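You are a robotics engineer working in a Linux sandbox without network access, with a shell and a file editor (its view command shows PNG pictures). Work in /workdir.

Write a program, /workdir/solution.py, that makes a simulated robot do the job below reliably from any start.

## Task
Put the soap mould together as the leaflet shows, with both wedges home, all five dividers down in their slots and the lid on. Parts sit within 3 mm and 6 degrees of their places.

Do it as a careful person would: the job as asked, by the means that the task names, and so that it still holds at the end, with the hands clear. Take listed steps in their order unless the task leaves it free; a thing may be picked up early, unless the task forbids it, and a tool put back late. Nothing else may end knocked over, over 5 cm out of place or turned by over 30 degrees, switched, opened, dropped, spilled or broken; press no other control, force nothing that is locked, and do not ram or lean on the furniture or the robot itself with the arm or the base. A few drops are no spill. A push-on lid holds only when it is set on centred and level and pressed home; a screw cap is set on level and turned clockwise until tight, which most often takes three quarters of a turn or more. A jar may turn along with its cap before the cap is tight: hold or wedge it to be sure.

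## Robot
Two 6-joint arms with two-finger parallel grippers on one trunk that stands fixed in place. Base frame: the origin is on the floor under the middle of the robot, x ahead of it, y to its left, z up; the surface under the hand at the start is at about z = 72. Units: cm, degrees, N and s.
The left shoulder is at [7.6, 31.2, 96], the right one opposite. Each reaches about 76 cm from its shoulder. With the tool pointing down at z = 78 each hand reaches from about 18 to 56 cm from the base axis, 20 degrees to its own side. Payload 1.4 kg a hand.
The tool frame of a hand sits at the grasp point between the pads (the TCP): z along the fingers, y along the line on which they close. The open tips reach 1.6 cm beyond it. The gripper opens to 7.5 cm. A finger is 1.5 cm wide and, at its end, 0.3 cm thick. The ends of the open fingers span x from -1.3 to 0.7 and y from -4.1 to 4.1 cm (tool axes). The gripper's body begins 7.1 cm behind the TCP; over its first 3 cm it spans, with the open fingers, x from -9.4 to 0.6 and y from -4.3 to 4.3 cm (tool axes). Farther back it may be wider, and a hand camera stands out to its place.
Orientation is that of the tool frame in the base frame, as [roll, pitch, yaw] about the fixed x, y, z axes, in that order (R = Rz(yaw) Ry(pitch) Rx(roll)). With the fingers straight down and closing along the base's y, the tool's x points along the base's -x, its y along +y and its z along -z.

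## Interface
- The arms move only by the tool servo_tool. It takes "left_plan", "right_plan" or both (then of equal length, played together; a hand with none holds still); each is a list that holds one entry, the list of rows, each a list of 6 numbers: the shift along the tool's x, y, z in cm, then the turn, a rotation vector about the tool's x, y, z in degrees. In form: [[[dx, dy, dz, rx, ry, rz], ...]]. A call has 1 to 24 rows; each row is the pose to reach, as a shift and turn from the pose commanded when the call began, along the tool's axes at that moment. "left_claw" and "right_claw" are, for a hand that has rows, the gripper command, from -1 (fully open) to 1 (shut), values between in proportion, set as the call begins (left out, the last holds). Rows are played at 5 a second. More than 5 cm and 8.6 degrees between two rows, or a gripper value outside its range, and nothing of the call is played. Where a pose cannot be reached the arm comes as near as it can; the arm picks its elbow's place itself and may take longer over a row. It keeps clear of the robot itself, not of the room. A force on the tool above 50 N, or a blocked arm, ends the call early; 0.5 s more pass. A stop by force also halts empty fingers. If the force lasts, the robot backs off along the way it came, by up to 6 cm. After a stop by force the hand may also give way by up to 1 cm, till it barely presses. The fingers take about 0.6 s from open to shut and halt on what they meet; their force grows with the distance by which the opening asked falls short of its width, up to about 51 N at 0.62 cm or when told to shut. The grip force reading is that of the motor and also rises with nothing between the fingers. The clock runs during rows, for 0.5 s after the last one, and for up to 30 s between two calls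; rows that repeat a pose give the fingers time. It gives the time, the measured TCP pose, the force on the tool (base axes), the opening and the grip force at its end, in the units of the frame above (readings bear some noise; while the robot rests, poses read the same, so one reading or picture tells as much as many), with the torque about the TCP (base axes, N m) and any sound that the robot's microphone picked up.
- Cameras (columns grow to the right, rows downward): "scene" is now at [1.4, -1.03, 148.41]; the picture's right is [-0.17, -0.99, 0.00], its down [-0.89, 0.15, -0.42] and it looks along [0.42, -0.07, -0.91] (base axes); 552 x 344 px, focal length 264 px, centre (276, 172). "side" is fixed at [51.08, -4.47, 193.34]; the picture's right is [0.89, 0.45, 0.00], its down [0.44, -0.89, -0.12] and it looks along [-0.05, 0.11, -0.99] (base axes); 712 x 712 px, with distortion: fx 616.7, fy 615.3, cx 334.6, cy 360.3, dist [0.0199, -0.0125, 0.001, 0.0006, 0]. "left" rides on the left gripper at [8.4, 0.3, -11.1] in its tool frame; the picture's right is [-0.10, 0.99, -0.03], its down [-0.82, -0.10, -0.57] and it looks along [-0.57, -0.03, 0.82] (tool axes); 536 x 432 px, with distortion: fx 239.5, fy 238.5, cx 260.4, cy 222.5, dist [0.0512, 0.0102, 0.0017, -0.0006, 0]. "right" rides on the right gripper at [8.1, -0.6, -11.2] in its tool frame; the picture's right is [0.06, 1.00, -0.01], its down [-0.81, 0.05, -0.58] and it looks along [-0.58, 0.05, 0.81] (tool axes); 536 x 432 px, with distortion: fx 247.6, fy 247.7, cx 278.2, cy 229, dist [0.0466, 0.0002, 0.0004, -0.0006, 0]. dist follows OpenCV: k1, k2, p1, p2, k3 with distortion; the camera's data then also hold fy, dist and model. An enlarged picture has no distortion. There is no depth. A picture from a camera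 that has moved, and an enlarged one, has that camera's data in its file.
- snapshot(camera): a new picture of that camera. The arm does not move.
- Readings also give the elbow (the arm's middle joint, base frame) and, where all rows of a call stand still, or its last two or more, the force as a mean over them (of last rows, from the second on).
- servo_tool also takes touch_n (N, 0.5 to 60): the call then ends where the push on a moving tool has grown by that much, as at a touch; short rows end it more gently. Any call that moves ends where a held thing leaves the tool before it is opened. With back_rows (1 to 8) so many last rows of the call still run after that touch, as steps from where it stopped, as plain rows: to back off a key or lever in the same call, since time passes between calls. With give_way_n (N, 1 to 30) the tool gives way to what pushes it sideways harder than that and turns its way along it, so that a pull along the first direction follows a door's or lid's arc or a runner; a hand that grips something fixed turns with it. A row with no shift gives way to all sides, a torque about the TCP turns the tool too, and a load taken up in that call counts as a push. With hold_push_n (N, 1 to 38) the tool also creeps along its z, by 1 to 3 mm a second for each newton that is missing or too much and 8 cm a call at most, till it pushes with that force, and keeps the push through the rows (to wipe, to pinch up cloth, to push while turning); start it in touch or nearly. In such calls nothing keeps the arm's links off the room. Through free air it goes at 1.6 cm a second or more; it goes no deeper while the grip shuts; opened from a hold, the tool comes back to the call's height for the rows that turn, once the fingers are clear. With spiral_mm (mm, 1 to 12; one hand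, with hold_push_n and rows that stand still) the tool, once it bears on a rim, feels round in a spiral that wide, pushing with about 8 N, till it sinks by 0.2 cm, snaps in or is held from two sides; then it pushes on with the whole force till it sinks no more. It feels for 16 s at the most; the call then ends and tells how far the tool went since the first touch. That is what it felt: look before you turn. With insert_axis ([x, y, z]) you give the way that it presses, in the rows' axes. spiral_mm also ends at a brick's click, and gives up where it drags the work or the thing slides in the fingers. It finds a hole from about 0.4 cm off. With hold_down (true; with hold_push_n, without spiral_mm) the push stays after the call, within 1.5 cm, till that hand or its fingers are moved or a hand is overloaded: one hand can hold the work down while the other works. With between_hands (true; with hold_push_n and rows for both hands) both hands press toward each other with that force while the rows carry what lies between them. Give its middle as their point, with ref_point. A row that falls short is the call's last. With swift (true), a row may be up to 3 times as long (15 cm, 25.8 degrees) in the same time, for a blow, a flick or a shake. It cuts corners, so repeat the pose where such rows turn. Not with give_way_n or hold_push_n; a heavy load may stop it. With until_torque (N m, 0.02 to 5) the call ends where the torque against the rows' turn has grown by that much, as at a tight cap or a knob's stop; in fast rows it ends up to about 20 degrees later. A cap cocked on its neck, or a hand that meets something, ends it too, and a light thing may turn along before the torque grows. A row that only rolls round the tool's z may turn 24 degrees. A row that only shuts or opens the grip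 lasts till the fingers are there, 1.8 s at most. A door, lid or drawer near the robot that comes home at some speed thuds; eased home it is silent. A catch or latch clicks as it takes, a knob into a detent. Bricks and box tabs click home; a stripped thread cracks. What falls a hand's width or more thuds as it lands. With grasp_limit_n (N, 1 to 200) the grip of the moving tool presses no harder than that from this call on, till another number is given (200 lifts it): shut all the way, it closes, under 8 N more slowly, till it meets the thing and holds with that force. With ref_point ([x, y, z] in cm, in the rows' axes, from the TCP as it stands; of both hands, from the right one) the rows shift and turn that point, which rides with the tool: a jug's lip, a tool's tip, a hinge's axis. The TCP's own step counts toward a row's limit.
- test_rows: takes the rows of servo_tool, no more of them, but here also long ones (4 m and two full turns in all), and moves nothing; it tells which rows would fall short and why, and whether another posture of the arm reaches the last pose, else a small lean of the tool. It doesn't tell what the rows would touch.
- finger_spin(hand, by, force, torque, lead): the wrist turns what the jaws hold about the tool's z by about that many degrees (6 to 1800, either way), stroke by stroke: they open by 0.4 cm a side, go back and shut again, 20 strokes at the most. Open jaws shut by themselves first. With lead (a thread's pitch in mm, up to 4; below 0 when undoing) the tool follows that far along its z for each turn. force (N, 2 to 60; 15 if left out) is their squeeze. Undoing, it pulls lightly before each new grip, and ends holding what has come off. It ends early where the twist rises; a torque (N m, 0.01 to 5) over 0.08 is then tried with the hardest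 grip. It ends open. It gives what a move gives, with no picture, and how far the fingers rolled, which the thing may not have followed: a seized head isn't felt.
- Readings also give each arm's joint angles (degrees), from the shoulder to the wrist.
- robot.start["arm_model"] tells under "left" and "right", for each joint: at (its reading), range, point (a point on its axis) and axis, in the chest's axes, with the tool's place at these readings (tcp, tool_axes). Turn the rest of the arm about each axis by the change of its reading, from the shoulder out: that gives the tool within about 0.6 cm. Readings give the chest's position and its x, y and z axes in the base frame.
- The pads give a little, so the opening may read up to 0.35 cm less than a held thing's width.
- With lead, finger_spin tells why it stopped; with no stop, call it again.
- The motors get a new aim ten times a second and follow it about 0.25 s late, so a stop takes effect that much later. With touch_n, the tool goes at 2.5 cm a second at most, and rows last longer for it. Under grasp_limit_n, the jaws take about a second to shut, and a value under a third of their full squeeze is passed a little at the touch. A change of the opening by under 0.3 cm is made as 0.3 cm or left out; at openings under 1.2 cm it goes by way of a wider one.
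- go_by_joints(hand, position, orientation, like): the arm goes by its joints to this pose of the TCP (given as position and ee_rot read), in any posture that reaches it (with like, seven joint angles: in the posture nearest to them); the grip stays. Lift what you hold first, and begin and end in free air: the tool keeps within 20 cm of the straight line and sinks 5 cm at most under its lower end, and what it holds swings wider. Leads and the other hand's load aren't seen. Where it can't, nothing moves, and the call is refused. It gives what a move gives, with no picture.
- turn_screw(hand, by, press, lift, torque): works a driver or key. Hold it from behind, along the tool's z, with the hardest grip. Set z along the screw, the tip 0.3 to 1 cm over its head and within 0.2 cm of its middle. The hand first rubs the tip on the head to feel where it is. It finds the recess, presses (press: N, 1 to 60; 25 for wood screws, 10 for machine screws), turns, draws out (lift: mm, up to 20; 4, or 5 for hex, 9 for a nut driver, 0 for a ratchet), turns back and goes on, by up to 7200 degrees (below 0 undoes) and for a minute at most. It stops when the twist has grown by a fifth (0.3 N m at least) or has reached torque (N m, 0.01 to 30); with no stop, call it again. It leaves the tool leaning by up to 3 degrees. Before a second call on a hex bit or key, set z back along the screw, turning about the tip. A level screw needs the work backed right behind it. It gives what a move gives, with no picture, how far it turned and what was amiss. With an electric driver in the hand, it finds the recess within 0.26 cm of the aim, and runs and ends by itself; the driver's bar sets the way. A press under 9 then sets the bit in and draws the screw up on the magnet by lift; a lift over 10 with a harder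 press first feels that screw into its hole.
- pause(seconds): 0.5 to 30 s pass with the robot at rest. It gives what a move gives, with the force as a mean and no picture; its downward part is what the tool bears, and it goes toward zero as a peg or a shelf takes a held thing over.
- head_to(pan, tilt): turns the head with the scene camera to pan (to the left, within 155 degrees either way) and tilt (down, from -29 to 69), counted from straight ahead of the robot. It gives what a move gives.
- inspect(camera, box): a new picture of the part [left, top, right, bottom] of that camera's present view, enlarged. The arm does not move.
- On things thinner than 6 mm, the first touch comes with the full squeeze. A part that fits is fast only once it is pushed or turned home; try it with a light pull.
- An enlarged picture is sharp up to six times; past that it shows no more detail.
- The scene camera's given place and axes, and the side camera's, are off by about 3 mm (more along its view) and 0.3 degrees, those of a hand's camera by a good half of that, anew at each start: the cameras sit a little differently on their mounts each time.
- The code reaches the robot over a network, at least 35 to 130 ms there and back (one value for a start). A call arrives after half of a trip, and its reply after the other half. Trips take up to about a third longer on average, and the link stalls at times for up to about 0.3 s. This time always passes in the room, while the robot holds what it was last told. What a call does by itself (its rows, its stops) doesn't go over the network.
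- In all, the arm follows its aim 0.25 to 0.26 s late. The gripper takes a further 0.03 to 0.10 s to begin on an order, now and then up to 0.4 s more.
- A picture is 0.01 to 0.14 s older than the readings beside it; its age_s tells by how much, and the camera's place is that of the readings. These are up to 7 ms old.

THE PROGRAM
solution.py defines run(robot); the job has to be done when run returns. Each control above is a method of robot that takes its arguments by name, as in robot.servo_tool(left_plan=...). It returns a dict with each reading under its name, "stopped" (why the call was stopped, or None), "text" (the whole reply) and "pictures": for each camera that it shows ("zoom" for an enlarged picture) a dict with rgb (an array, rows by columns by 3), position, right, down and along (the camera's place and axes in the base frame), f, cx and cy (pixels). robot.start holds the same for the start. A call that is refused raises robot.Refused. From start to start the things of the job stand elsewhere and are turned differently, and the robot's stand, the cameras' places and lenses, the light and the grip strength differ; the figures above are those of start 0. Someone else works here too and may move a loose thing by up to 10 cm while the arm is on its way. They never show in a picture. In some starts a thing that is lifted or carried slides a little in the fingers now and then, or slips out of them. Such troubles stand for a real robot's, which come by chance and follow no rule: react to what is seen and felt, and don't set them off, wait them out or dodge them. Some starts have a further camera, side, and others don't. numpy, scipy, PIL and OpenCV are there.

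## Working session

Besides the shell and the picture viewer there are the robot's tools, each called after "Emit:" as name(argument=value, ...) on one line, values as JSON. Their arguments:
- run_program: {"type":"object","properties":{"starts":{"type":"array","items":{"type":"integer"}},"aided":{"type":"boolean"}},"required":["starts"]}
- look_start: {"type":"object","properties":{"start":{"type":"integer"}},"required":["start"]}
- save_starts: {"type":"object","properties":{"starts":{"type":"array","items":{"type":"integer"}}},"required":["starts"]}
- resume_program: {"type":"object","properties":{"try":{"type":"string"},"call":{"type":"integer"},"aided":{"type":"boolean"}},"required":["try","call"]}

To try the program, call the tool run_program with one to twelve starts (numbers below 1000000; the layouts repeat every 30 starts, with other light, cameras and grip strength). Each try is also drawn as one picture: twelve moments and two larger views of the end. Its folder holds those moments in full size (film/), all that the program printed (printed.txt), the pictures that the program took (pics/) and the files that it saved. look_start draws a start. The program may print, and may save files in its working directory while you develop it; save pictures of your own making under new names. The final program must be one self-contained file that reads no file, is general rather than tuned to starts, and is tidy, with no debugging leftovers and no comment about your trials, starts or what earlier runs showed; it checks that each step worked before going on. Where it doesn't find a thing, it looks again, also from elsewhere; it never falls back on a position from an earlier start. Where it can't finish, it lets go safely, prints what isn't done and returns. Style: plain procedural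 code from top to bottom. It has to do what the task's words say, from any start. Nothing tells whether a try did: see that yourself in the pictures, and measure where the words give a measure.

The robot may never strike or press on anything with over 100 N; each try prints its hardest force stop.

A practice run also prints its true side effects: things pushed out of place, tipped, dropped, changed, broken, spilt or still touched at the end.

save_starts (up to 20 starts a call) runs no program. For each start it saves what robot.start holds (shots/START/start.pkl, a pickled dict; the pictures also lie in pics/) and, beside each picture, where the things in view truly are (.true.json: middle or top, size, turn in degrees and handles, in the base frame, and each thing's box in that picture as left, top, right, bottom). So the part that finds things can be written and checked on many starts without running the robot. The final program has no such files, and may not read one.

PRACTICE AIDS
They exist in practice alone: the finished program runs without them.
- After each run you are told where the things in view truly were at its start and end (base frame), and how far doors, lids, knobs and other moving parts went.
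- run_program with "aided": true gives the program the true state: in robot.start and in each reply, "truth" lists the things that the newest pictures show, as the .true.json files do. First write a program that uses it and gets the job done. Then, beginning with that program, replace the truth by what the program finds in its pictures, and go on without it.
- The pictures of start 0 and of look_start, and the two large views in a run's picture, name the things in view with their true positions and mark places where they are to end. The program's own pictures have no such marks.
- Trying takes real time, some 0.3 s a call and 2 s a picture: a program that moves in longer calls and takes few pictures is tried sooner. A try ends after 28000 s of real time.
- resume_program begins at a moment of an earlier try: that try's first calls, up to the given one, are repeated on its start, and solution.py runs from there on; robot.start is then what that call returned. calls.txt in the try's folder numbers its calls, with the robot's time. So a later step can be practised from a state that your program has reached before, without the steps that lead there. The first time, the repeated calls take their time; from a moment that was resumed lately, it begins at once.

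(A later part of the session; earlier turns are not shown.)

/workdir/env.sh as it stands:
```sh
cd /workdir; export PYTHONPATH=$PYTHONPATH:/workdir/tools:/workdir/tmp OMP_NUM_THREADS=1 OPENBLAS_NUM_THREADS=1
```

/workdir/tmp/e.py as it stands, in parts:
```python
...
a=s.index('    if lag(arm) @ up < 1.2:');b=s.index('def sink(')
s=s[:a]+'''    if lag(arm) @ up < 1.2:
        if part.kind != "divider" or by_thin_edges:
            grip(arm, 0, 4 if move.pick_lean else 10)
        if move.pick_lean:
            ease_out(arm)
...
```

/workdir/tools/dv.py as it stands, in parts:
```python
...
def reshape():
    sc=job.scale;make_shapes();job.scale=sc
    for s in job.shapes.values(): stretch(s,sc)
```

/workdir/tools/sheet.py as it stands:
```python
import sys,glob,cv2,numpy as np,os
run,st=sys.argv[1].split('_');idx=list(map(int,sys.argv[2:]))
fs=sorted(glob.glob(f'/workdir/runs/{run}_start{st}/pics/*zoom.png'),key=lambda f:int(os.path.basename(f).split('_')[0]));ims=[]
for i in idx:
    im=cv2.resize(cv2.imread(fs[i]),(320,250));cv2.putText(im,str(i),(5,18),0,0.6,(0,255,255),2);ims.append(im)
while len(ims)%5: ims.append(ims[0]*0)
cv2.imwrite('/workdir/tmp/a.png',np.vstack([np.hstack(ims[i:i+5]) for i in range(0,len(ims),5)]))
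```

View /workdir/tmp/a.png

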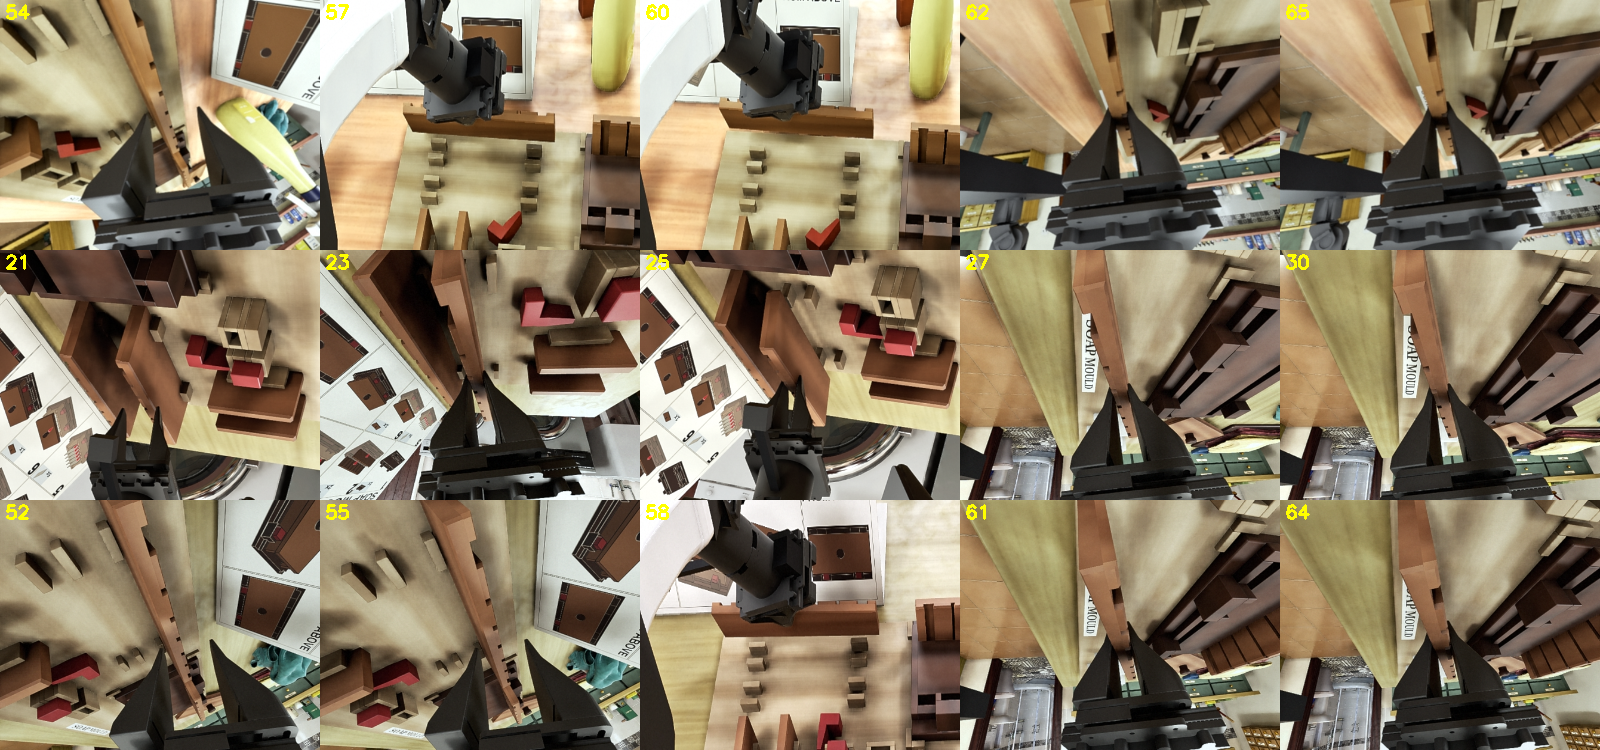

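Emit:
run_program(starts=[224,225,226,227,228,229])

```text
start 224: the program ran to its end; ended at 857 s after 653 calls; force stops 0; side effects: none; picture: runs/039_start224/film.png
truly, at the start (base frame, cm): slotted side middle [64.5, 3.6, 74.6], turned 79.0 degrees; slotted side middle [59.3, 6.7, 74.6], turned 79.0 degrees; end board middle [49.1, 10.5, 74.0], turned 81.0 degrees; end board middle [49.5, 7.4, 74.0], turned 79.0 degrees; divider middle [41.1, -33.9, 74.0], turned 80.0 degrees; divider middle [39.2, -39.1, 74.0], turned 79.0 degrees; divider middle [37.8, -41.0, 74.0], turned 76.0 degrees; divider middle [36.1, -48.6, 74.0], turned 72.0 degrees; divider middle [34.2, -51.5, 74.0], turned 64.0 degrees; wedge middle [52.0, 1.6, 72.5], turned -59.0 degrees; wedge middle [43.2, -19.9, 72.5], turned -177.0 degrees; mould lid middle [60.7, -47.6, 73.4], turned 100.0 degrees; mould board middle [50.0, -19.9, 72.4], turned -101.0 degrees; mould base middle [55.6, -21.0, 73.7], turned -101.0 degrees
truly, at the end (base frame, cm): slotted side middle [47.6, -18.6, 76.2], turned 84.0 degrees; slotted side middle [56.4, -19.5, 76.2], turned -96.0 degrees; end board middle [51.1, -27.6, 76.8], turned 84.0 degrees; end board middle [52.8, -10.5, 76.8], turned 84.0 degrees; divider middle [51.5, -24.5, 76.8], turned 84.0 degrees; divider middle [51.8, -21.8, 76.8], turned 83.0 degrees; divider middle [52.3, -16.3, 76.8], turned 84.0 degrees; divider middle [52.5, -13.6, 76.8], turned 84.0 degrees; divider middle [52.0, -19.0, 76.8], turned 84.0 degrees; wedge middle [45.0, -24.5, 75.3], turned -96.0 degrees; wedge middle [46.2, -12.3, 75.3], turned -96.0 degrees; mould lid middle [52.1, -19.0, 80.7], turned 84.0 degrees; mould board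 middle [46.3, -18.5, 72.4], turned -96.0 degrees; mould base middle [52.0, -19.1, 73.7], turned -96.0 degrees

start 225: the program ran to its end; ended at 1187 s after 885 calls; force stops 0; side effects: none; picture: runs/039_start225/film.png
truly, at the start (base frame, cm): slotted side middle [66.2, 8.2, 73.0], turned 85.0 degrees; slotted side middle [60.5, 8.7, 73.0], turned 85.0 degrees; end board middle [51.2, 15.8, 72.4], turned 85.0 degrees; end board middle [50.7, 10.6, 72.4], turned 85.0 degrees; divider middle [47.3, -31.8, 72.4], turned 92.0 degrees; divider middle [42.3, -38.1, 72.4], turned 75.0 degrees; divider middle [44.4, -41.3, 72.4], turned 85.0 degrees; divider middle [44.7, -46.6, 72.4], turned 87.0 degrees; divider middle [43.6, -49.2, 72.4], turned 85.0 degrees; wedge middle [49.6, -11.3, 70.8], turned 124.0 degrees; wedge middle [49.2, -1.2, 72.1], turned -95.0 degrees; mould lid middle [64.4, -52.6, 71.5], turned -7.0 degrees; roll-on deodorant middle [63.1, 30.9, 73.9], turned -171.0 degrees; mould board middle [53.8, -16.9, 70.7], turned -95.0 degrees; mould base middle [59.5, -17.5, 72.1], turned -95.0 degrees
truly, at the end (base frame, cm): slotted side middle [51.6, -16.5, 74.6], turned 89.0 degrees; slotted side middle [60.6, -16.6, 74.6], turned -91.0 degrees; end board middle [55.9, -25.3, 75.2], turned -91.0 degrees; end board middle [56.1, -7.9, 75.2], turned 89.0 degrees; divider middle [55.9, -22.1, 75.2], turned 89.0 degrees; divider middle [56.0, -16.6, 75.2], turned 89.0 degrees; divider middle [56.1, -13.8, 75.2], turned 89.0 degrees; divider middle [56.0, -19.3, 75.2], turned 89.0 degrees; divider middle [56.1, -11.1, 75.2], turned 89.0 degrees; wedge middle [49.5, -22.6, 73.7], turned -91.0 degrees; wedge middle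 [49.7, -10.3, 73.7], turned -91.0 degrees; mould lid middle [56.0, -16.5, 79.1], turned 89.0 degrees; roll-on deodorant middle [63.1, 30.9, 73.9], turned -171.0 degrees; mould board middle [50.4, -16.5, 70.7], turned -91.0 degrees
truly, parts that move: brown carton back bottom flap turns from 90 (shut) to 0 (open) degrees: 0 at the start, 0 to 0 on the way, 0 at the end; brown carton back wall turns from 90 (shut) to 0 (open) degrees: 178 at the start, 178 to 178 on the way, 178 at the end

start 226: the program ran to its end; ended at 810 s after 629 calls; force stops 0; side effects: none; picture: runs/039_start226/film.png
truly, at the start (base frame, cm): slotted side middle [54.0, 24.0, 74.8], turned 86.0 degrees; slotted side middle [48.4, 24.4, 74.8], turned 86.0 degrees; end board middle [39.0, 31.2, 74.3], turned 86.0 degrees; end board middle [38.6, 26.1, 74.3], turned 86.0 degrees; divider middle [34.0, -15.8, 74.3], turned 96.0 degrees; divider middle [33.6, -21.4, 74.3], turned 86.0 degrees; divider middle [33.4, -25.3, 74.3], turned 86.0 degrees; divider middle [33.1, -29.2, 74.3], turned 86.0 degrees; divider middle [31.8, -34.4, 74.3], turned 87.0 degrees; wedge middle [41.9, 21.4, 72.8], turned -44.0 degrees; wedge middle [36.9, 9.3, 72.8], turned -153.0 degrees; mould lid middle [51.9, -30.2, 73.7], turned -166.0 degrees; mould board middle [42.2, -1.1, 72.6], turned -94.0 degrees; mould base middle [47.9, -1.5, 74.0], turned -94.0 degrees; mould leaflet middle [74.2, 33.3, 83.8], turned -94.0 degrees
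truly, at the end (base frame, cm): slotted side middle [43.5, -1.1, 76.3], turned 86.0 degrees; slotted side middle [52.3, -1.9, 76.3], turned -94.0 degrees; end board middle [48.6, 7.1, 76.9], turned 85.0 degrees; end board middle [47.3, -10.1, 76.9], turned 85.0 degrees; divider middle [48.3, 4.0, 76.9], turned 85.0 degrees; divider middle [48.1, 1.2, 76.9], turned 85.0 degrees; divider middle [47.9, -1.5, 76.9], turned 85.0 degrees; divider middle [47.7, -4.2, 76.9], turned 85.0 degrees; divider middle [47.6, -6.9, 76.9], turned 85.0 degrees; wedge middle [41.0, -7.1, 75.5], turned -94.0 degrees; wedge middle [42.0, 5.0, 75.5], turned -94.0 degrees; mould lid middle [47.9, -1.4, 80.7], turned -94.0 degrees

start 227: the program ran to its end; ended at 899 s after 694 calls; force stops 0; side effects: none; picture: runs/039_start227/film.png
truly, at the start (base frame, cm): slotted side middle [64.8, 35.8, 75.3], turned 96.0 degrees; slotted side middle [59.1, 35.2, 75.3], turned 96.0 degrees; end board middle [48.5, 40.3, 74.7], turned 96.0 degrees; end board middle [49.0, 35.1, 74.7], turned 96.0 degrees; divider middle [52.3, -9.2, 74.7], turned 96.0 degrees; divider middle [52.7, -13.1, 74.7], turned 96.0 degrees; divider middle [53.1, -17.1, 74.7], turned 96.0 degrees; divider middle [53.6, -19.1, 74.7], turned 94.0 degrees; divider middle [52.5, -23.8, 74.7], turned 110.0 degrees; wedge middle [52.5, 23.7, 74.4], turned -83.0 degrees; wedge middle [55.2, 31.1, 73.2], turned 96.0 degrees; mould lid middle [77.8, -16.4, 73.9], turned 25.0 degrees; cotton bud box middle [47.7, -43.5, 75.7], turned -42.0 degrees; mould board middle [57.6, 8.6, 73.0], turned -84.0 degrees; mould base middle [63.3, 9.3, 74.4], turned -84.0 degrees; roll-on deodorant middle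 [38.2, 63.6, 76.2], turned -75.0 degrees
truly, at the end (base frame, cm): slotted side middle [58.8, 8.8, 76.9], turned 96.0 degrees; slotted side middle [67.7, 9.8, 76.9], turned -84.0 degrees; end board middle [62.3, 17.9, 77.5], turned 96.0 degrees; end board middle [64.2, 0.6, 77.5], turned 96.0 degrees; divider middle [62.7, 14.7, 77.5], turned 96.0 degrees; divider middle [63.0, 12.0, 77.5], turned 96.0 degrees; divider middle [63.6, 6.5, 77.5], turned 96.0 degrees; divider middle [63.9, 3.8, 77.5], turned 97.0 degrees; divider middle [63.3, 9.3, 77.5], turned 97.0 degrees; wedge middle [56.2, 14.7, 76.0], turned -84.0 degrees; wedge middle [57.5, 2.4, 76.0], turned -84.0 degrees; mould lid middle [63.3, 9.3, 81.4], turned 96.0 degrees; cotton bud box middle [47.7, -43.5, 75.7], turned -42.0 degrees; roll-on deodorant middle [38.2, 63.6, 76.2], turned -75.0 degrees
truly, parts that move: brown carton front bottom flap turns from 90 (shut) to 0 (open) degrees: 0 at the start, 0 to 0 on the way, 0 at the end; brown carton back bottom flap turns from 90 (shut) to 0 (open) degrees: 0 at the start, 0 to 0 on the way, 0 at the end

start 228: the program ran to its end; ended at 865 s after 662 calls; force stops 0; side effects: none; picture: runs/039_start228/film.png
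truly, at the start (base frame, cm): slotted side middle [69.8, 20.6, 72.3], turned 80.0 degrees; slotted side middle [64.0, 21.6, 72.3], turned 80.0 degrees; end board middle [54.9, 29.7, 71.7], turned 80.0 degrees; end board middle [54.0, 24.4, 71.7], turned 80.0 degrees; divider middle [42.9, -22.0, 71.7], turned 74.0 degrees; divider middle [43.8, -24.7, 71.7], turned 80.0 degrees; divider middle [42.7, -26.9, 71.7], turned 81.0 degrees; divider middle [42.4, -32.9, 71.7], turned 80.0 degrees; divider middle [41.7, -37.0, 71.7], turned 80.0 degrees; wedge middle [57.2, 11.8, 69.8], turned 28.0 degrees; wedge middle [50.7, 3.6, 69.8], turned 140.0 degrees; mould lid middle [60.4, -34.5, 71.1], turned -1.0 degrees; mould board middle [54.9, -4.4, 70.1], turned -100.0 degrees; mould base middle [60.8, -5.4, 71.4], turned -100.0 degrees
truly, at the end (base frame, cm): slotted side middle [53.0, -3.6, 73.8], turned 84.0 degrees; slotted side middle [62.3, -4.6, 73.8], turned -96.0 degrees; end board middle [58.5, 4.9, 74.4], turned 84.0 degrees; end board middle [56.7, -13.1, 74.4], turned 84.0 degrees; divider middle [57.9, -1.2, 74.4], turned 83.0 degrees; divider middle [57.3, -7.0, 74.4], turned 84.0 degrees; divider middle [58.2, 1.6, 74.4], turned 83.0 degrees; divider middle [57.6, -4.1, 74.4], turned 84.0 degrees; divider middle [57.1, -9.8, 74.4], turned 83.0 degrees; wedge middle [50.3, -9.8, 72.9], turned -96.0 degrees; wedge middle [51.6, 2.9, 72.9], turned -96.0 degrees; mould lid middle [57.7, -4.0, 78.2], turned 84.0 degrees

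start 229: the program ran to its end; ended at 861 s after 651 calls; force stops 0; side effects: none; picture: runs/039_start229/film.png
truly, at the start (base frame, cm): slotted side middle [58.2, 15.3, 73.4], turned 82.0 degrees; slotted side middle [52.7, 16.0, 73.4], turned 82.0 degrees; end board middle [43.9, 23.3, 72.8], turned 82.0 degrees; end board middle [43.2, 18.2, 72.8], turned 82.0 degrees; divider middle [36.2, -24.2, 72.8], turned 82.0 degrees; divider middle [35.7, -28.0, 72.8], turned 82.0 degrees; divider middle [35.2, -31.9, 72.8], turned 82.0 degrees; divider middle [32.8, -34.3, 72.8], turned 84.0 degrees; divider middle [34.6, -38.6, 72.8], turned 82.0 degrees; wedge middle [46.5, 11.6, 71.4], turned 119.0 degrees; wedge middle [38.5, -2.6, 71.4], turned 109.0 degrees; mould lid middle [48.0, -35.8, 72.2], turned 78.0 degrees; mould board middle [45.3, -8.6, 71.2], turned -98.0 degrees; mould base middle [50.8, -9.3, 72.5], turned -98.0 degrees; mould leaflet middle [77.6, 25.9, 82.4], turned -97.0 degrees
truly, at the end (base frame, cm): slotted side middle [46.6, -8.7, 74.9], turned 82.0 degrees; slotted side middle [55.1, -9.9, 74.9], turned -97.0 degrees; end board middle [52.0, -1.0, 75.5], turned 82.0 degrees; end board middle [49.8, -17.7, 75.5], turned 82.0 degrees; divider middle [51.2, -6.7, 75.5], turned 82.0 degrees; divider middle [51.6, -4.0, 75.5], turned 82.0 degrees; divider middle [50.8, -9.3, 75.5], turned 82.0 degrees; divider middle [50.2, -14.6, 75.5], turned 82.0 degrees; divider middle [50.5, -12.0, 75.5], turned 82.0 degrees; wedge middle [43.8, -14.5, 74.0], turned -97.0 degrees; wedge middle [45.4, -2.5, 74.0], turned -98.0 degrees; mould lid middle [51.0, -9.3, 79.2], turned 82.0 degrees; mould base middle [50.8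, -9.3, 72.5], turned -98.0 degrees; mould board middle [45.3, -8.6, 71.2], turned -98.0 degrees
```

```bash
. /workdir/env.sh; cd /workdir; md5sum solution.py runs/03[5-9]_*/solution.py | awk '{print $1}' | sort | uniq -c
for r in runs/039_*; do echo "$r: printed [$(cat $r/printed.txt)] pics $(grep -c inspect $r/calls.txt) joints at pic: $(awk '/inspect/{k++} /go_by/{printf k" "}' $r/calls.txt)"; done
python - <<'E'
import numpy as np
T='''212 104 53.2 13.2 76.2 62.2 15.4 76.2 55.5 23.1 76.7 59.8 5.4 76.7 56.3 19.9 76.7 57.0 17.1 76.7 58.3 11.5 76.7 59.0 8.7 76.7 57.6 14.3 76.7 49.6 18.9 75.3 52.6 6.4 75.3 57.8 14.4 80.7
213 91 49.4 7.3 75.5 58.7 7.6 75.5 54.0 16.4 76.0 54.2 -1.5 76.0 54.0 13.1 76.0 54.0 10.3 76.0 54.1 4.6 76.0 54.2 1.7 76.0 54.1 7.5 76.0 47.3 13.8 74.6 47.4 1.0 74.6 54.1 7.5 79.8
214 78 48.7 -19.0 73.1 57.8 -21.1 73.1 51.3 -29.0 73.6 55.2 -11.1 73.6 54.6 -14.4 73.6 53.9 -17.2 73.6 53.3 -20.1 73.6 52.0 -25.7 73.6 52.7 -22.9 73.6 48.0 -12.2 72.2 45.2 -24.9 72.2 53.3 -20.0 77.3
215 100 51.5 10.4 74.8 60.3 12.0 74.8 54.4 19.7 75.4 57.5 2.7 75.4 55.0 16.6 75.4 55.5 13.9 75.4 57.0 5.8 75.4 56.5 8.5 75.4 56.0 11.2 75.4 48.5 16.0 73.9 50.7 3.9 73.9 56.0 11.3 79.3
216 80 51.2 -16.0 82.4 59.8 -17.7 82.4 54.0 -25.3 83.0 57.1 -8.4 83.0 56.0 -14.2 83.0 54.6 -22.2 83.0 55.5 -16.9 83.0 55.0 -19.5 83.0 56.5 -11.5 83.0 50.3 -9.7 81.6 48.1 -21.7 81.6 55.6 -16.8 87.0
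217 104 56.4 14.1 75.5 47.9 11.9 75.5 50.1 21.2 76.1 54.2 4.7 76.1 50.9 18.2 76.1 52.2 13.0 76.1 51.5 15.6 76.1 53.5 7.8 76.1 52.8 10.4 76.1 44.5 17.3 74.6 47.5 5.5 74.6 52.3 13.1 80.0
218 87 50.8 -7.1 79.3 59.5 -7.6 79.3 55.6 1.1 79.9 54.7 -15.8 79.9 55.3 -4.7 79.9 55.5 -2.0 79.9 55.2 -7.4 79.9 54.9 -12.7 79.9 55.0 -10.0 79.9 48.5 -13.0 78.4 49.2 -1.0 78.4 55.2 -7.2 83.9
219 79 40.3 -21.9 74.8 49.3 -23.8 74.8 43.0 -31.6 75.3 46.6 -14.1 75.3 45.9 -17.3 75.3 44.7 -22.8 75.3 45.4 -20.1 75.3 44.2 -25.6 75.3 43.7 -28.4 75.3 39.5 -15.4 73.9 37.0 -27.8 73.9 44.8 -22.8 79.0
220 100 51.3 1.7 77.8 42.5 0.3 77.8 48.4 -7.6 78.4 45.5 9.5 78.4 46.1 6.4 78.4 47.4 -1.7 78.4 47.9 -4.5 78.4 46.5 3.7 78.4 46.9 1.0 78.4 41.6 -6.2 77.0 39.5 6.0 77.0 47.0 1.0 82.3
221 86 55.2 -12.5 80.5 64.0 -13.2 80.5 60.3 -4.3 81.0 59.1 -21.4 81.0 59.7 -12.9 81.0 59.9 -10.1 81.0 59.3 -18.3 81.0 59.5 -15.6 81.0 60.0 -7.5 81.0 52.8 -18.5 79.6 53.7 -6.4 79.6 59.7 -12.8 84.8
222 93 51.2 -1.3 78.5 60.5 -0.9 78.5 56.4 -10.1 79.1 55.4 7.9 79.1 55.5 4.6 79.1 56.0 -4.0 79.1 56.2 -6.8 79.1 55.7 1.8 79.1 55.9 -1.1 79.1 48.7 4.9 77.7 49.5 -7.9 77.7 56.0 -1.0 83.1
223 92 58.0 -2.8 80.9 67.2 -2.5 80.9 62.9 -11.7 81.5 62.2 6.3 81.5 62.3 3.0 81.5 62.7 -5.5 81.5 62.5 0.2 81.5 62.6 -2.7 81.5 62.8 -8.3 81.5 55.6 3.4 80.0 56.1 -9.3 80.0 62.7 -2.7 85.4
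224 84 47.6 -18.6 76.2 56.4 -19.5 76.2 51.1 -27.6 76.8 52.8 -10.5 76.8 51.5 -24.5 76.8 51.8 -21.8 76.8 52.3 -16.3 76.8 52.5 -13.6 76.8 52.0 -19.0 76.8 45.0 -24.5 75.3 46.2 -12.3 75.3 52.1 -19.0 80.7
225 89 51.6 -16.5 74.6 60.6 -16.6 74.6 55.9 -25.3 75.2 56.1 -7.9 75.2 55.9 -22.1 75.2 56.0 -16.6 75.2 56.1 -13.8 75.2 56.0 -19.3 75.2 56.1 -11.1 75.2 49.5 -22.6 73.7 49.7 -10.3 73.7 56.0 -16.5 79.1
226 86 43.5 -1.1 76.3 52.3 -1.9 76.3 48.6 7.1 76.9 47.3 -10.1 76.9 48.3 4.0 76.9 48.1 1.2 76.9 47.9 -1.5 76.9 47.7 -4.2 76.9 47.6 -6.9 76.9 41.0 -7.1 75.5 42.0 5.0 75.5 47.9 -1.4 80.7
227 96 58.8 8.8 76.9 67.7 9.8 76.9 62.3 17.9 77.5 64.2 0.6 77.5 62.7 14.7 77.5 63.0 12.0 77.5 63.6 6.5 77.5 63.9 3.8 77.5 63.3 9.3 77.5 56.2 14.7 76.0 57.5 2.4 76.0 63.3 9.3 81.4
228 84 53.0 -3.6 73.8 62.3 -4.6 73.8 58.5 4.9 74.4 56.7 -13.1 74.4 57.9 -1.2 74.4 57.3 -7.0 74.4 58.2 1.6 74.4 57.6 -4.1 74.4 57.1 -9.8 74.4 50.3 -9.8 72.9 51.6 2.9 72.9 57.7 -4.0 78.2
229 82 46.6 -8.7 74.9 55.1 -9.9 74.9 52.0 -1.0 75.5 49.8 -17.7 75.5 51.2 -6.7 75.5 51.6 -4.0 75.5 50.8 -9.3 75.5 50.2 -14.6 75.5 50.5 -12.0 75.5 43.8 -14.5 74.0 45.4 -2.5 74.0 51.0 -9.3 79.2'''
N=np.array([(0,4.56,4.6),(0,-4.535,4.6),(-8.847,.012,5.19),(8.847,.012,5.19)]+[(2.794*i,.012,5.19) for i in range(-2,3)]+[(-6.288,-6.52,3.71),(6.288,-6.52,3.71),(0,.012,9.05)])
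names='s s e e d d d d d w w l'.split();out=[]
for l in T.split('\n'):
    k,yaw,*P=map(float,l.split());P=np.reshape(P,(12,3));c=P[:,0]+1j*P[:,1];n=N[:,0]+1j*N[:,1]
    loc=(c-c[:9].mean())*np.exp(-1j*np.radians(yaw-180))
    idx=[min((j for j in range(12) if names[j]==names[i]),key=lambda j:abs(n[j]-loc[i])) for i in range(12)];assert len(set(idx))==12
    A=np.c_[n[idx],np.ones(12)];r=c-A@np.linalg.lstsq(A[:11],c[:11],rcond=None)[0]
    dz=P[:,2]-N[idx,2];dz-=np.median(dz);e=np.hypot(abs(r),dz)
    out.append('%d:%s%.1f'%(k,names[e.argmax()],10*e.max()))
print('worst part, mm:',*out)
E
python tools/sheet.py 039_225 $(seq 40 19 401)
```

```text
     31 f2ac6414d57dd2a9f715ed882657c435
runs/039_start224: printed [] pics 284 joints at pic: 
runs/039_start225: printed [] pics 388 joints at pic: 90 
runs/039_start226: printed [] pics 296 joints at pic: 
runs/039_start227: printed [] pics 313 joints at pic: 
runs/039_start228: printed [] pics 292 joints at pic: 
runs/039_start229: printed [] pics 290 joints at pic: 
worst part, mm: 212:l2.4 213:s1.3 214:l1.7 215:l1.3 216:l1.8 217:l1.9 218:l2.1 219:l1.7 220:w1.1 221:w1.2 222:l2.3 223:l1.5 224:l1.2 225:s1.0 226:w1.3 227:l0.6 228:l1.4 229:l2.2Traceback (most recent call last):
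  File "/workdir/tools/sheet.py", line 5, in <module>
    im=cv2.resize(cv2.imread(fs[i]),(320,250));cv2.putText(im,str(i),(5,18),0,0.6,(0,255,255),2);ims.append(im)
                             ~~^^^
IndexError: list index out of range
```

View /workdir/tmp/a.png

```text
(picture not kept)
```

```bash
. /workdir/env.sh; cd /workdir; python tools/sheet.py 039_225 40 52 64 76 84 88 90 96 110 135 165 195 220 240 260 280 300 320 345 370
```

```text
(no output)
```

View /workdir/tmp/a.png

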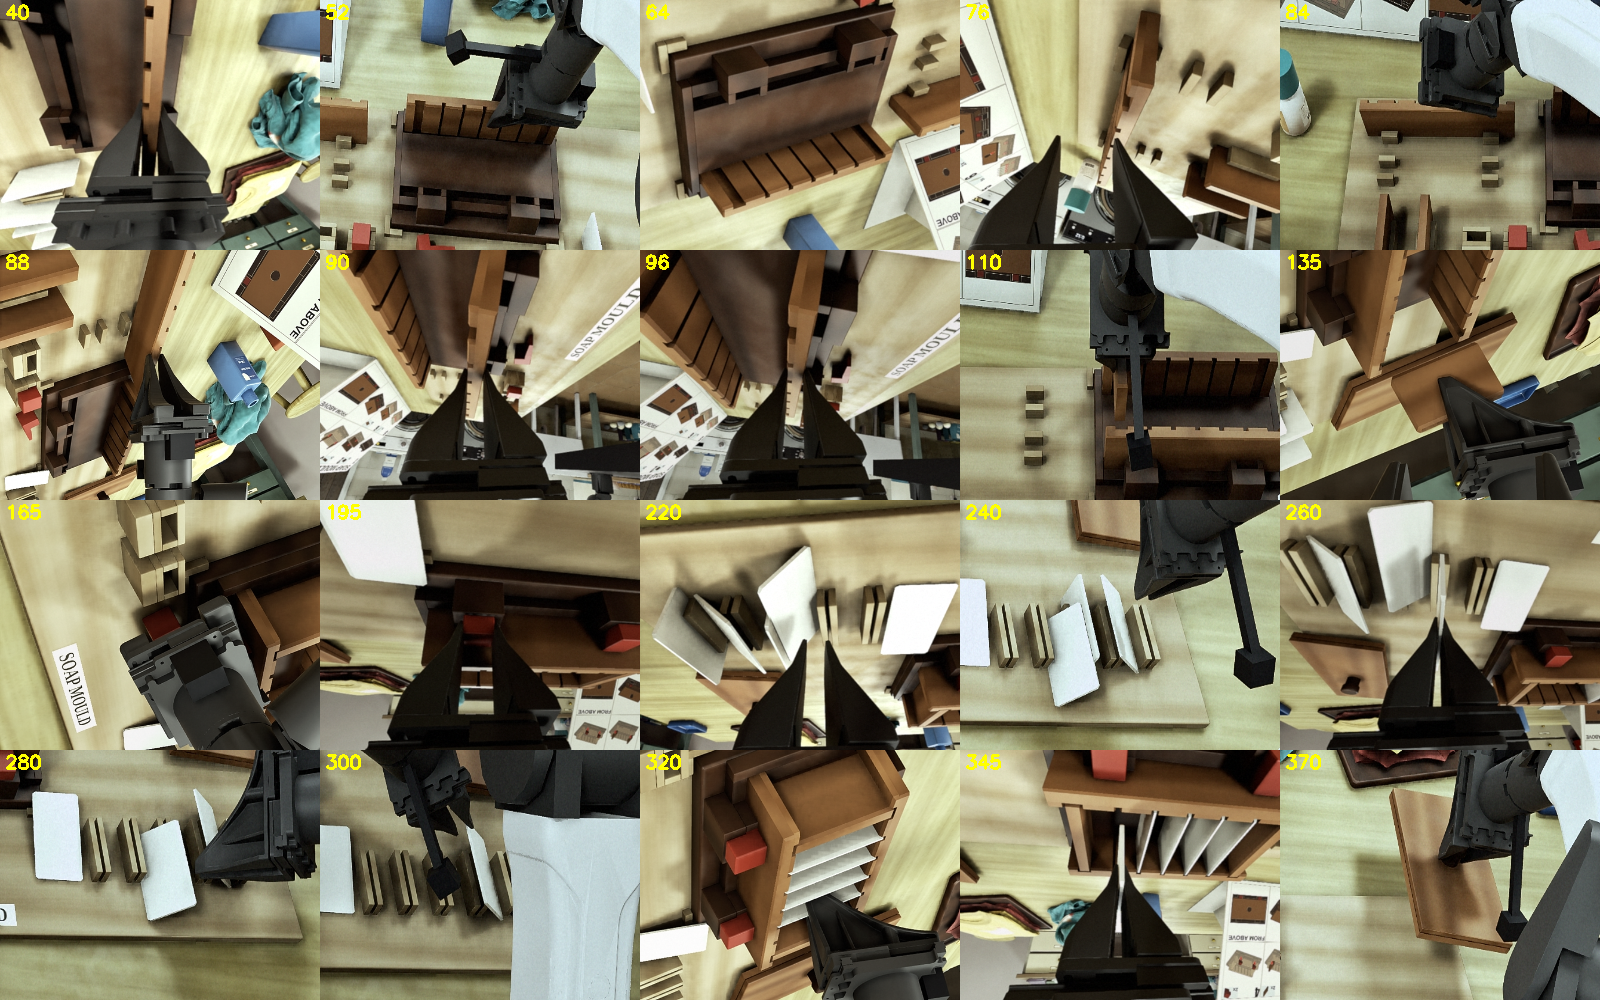

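```bash
. /workdir/env.sh; cd /workdir; md5sum solution.py; python tools/sheet.py 039_225 66 69 70 71 72; python - <<'E'
import glob,cv2,numpy as np
ims=[]
for r in ('036_start207','037_start216','039_start224','039_start228','039_start225'):
    f=sorted(glob.glob(f'runs/{r}/film/*.png'))[7];im=cv2.imread(f);h,w=im.shape[:2]
    im=cv2.resize(im[int(.28*h):int(.66*h),int(.48*w):int(.8*w)],(320,250),interpolation=cv2.INTER_CUBIC)
    cv2.putText(im,r[-3:]+' '+f.split('_')[-1][:-4],(5,18),0,0.6,(0,255,255),2);ims.append(im)
cv2.imwrite('tmp/a.png',np.vstack([cv2.imread('tmp/a.png'),np.hstack(ims)]))
E
```

```text
f2ac6414d57dd2a9f715ed882657c435  solution.py
```

View /workdir/tmp/a.png

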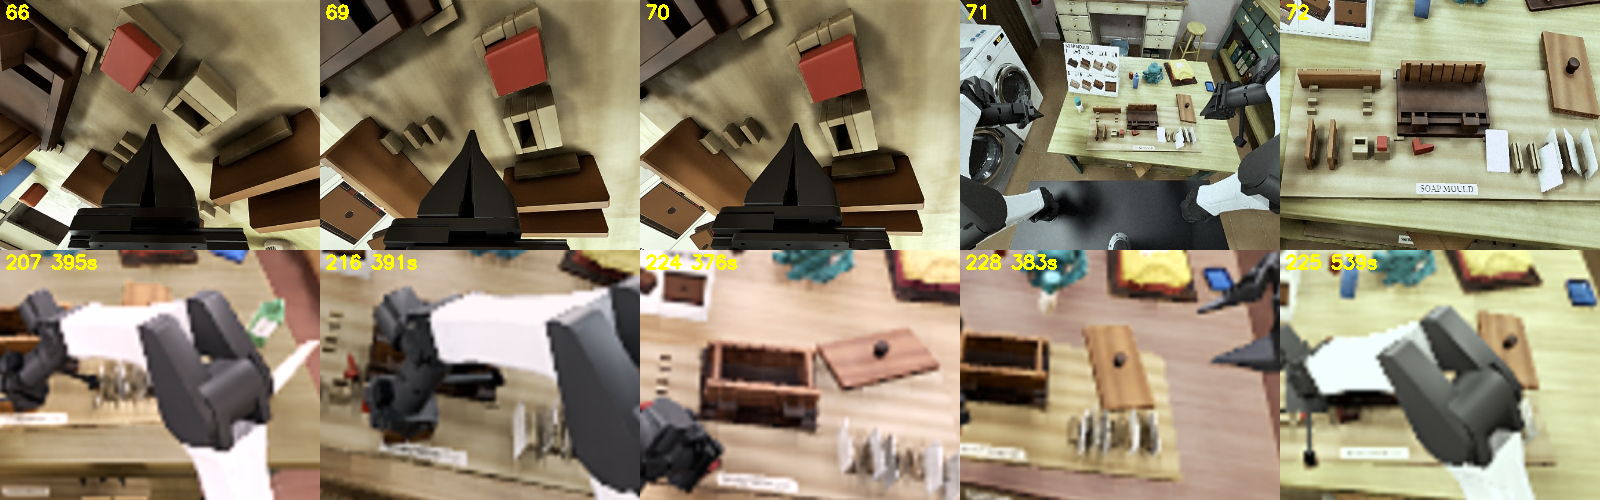

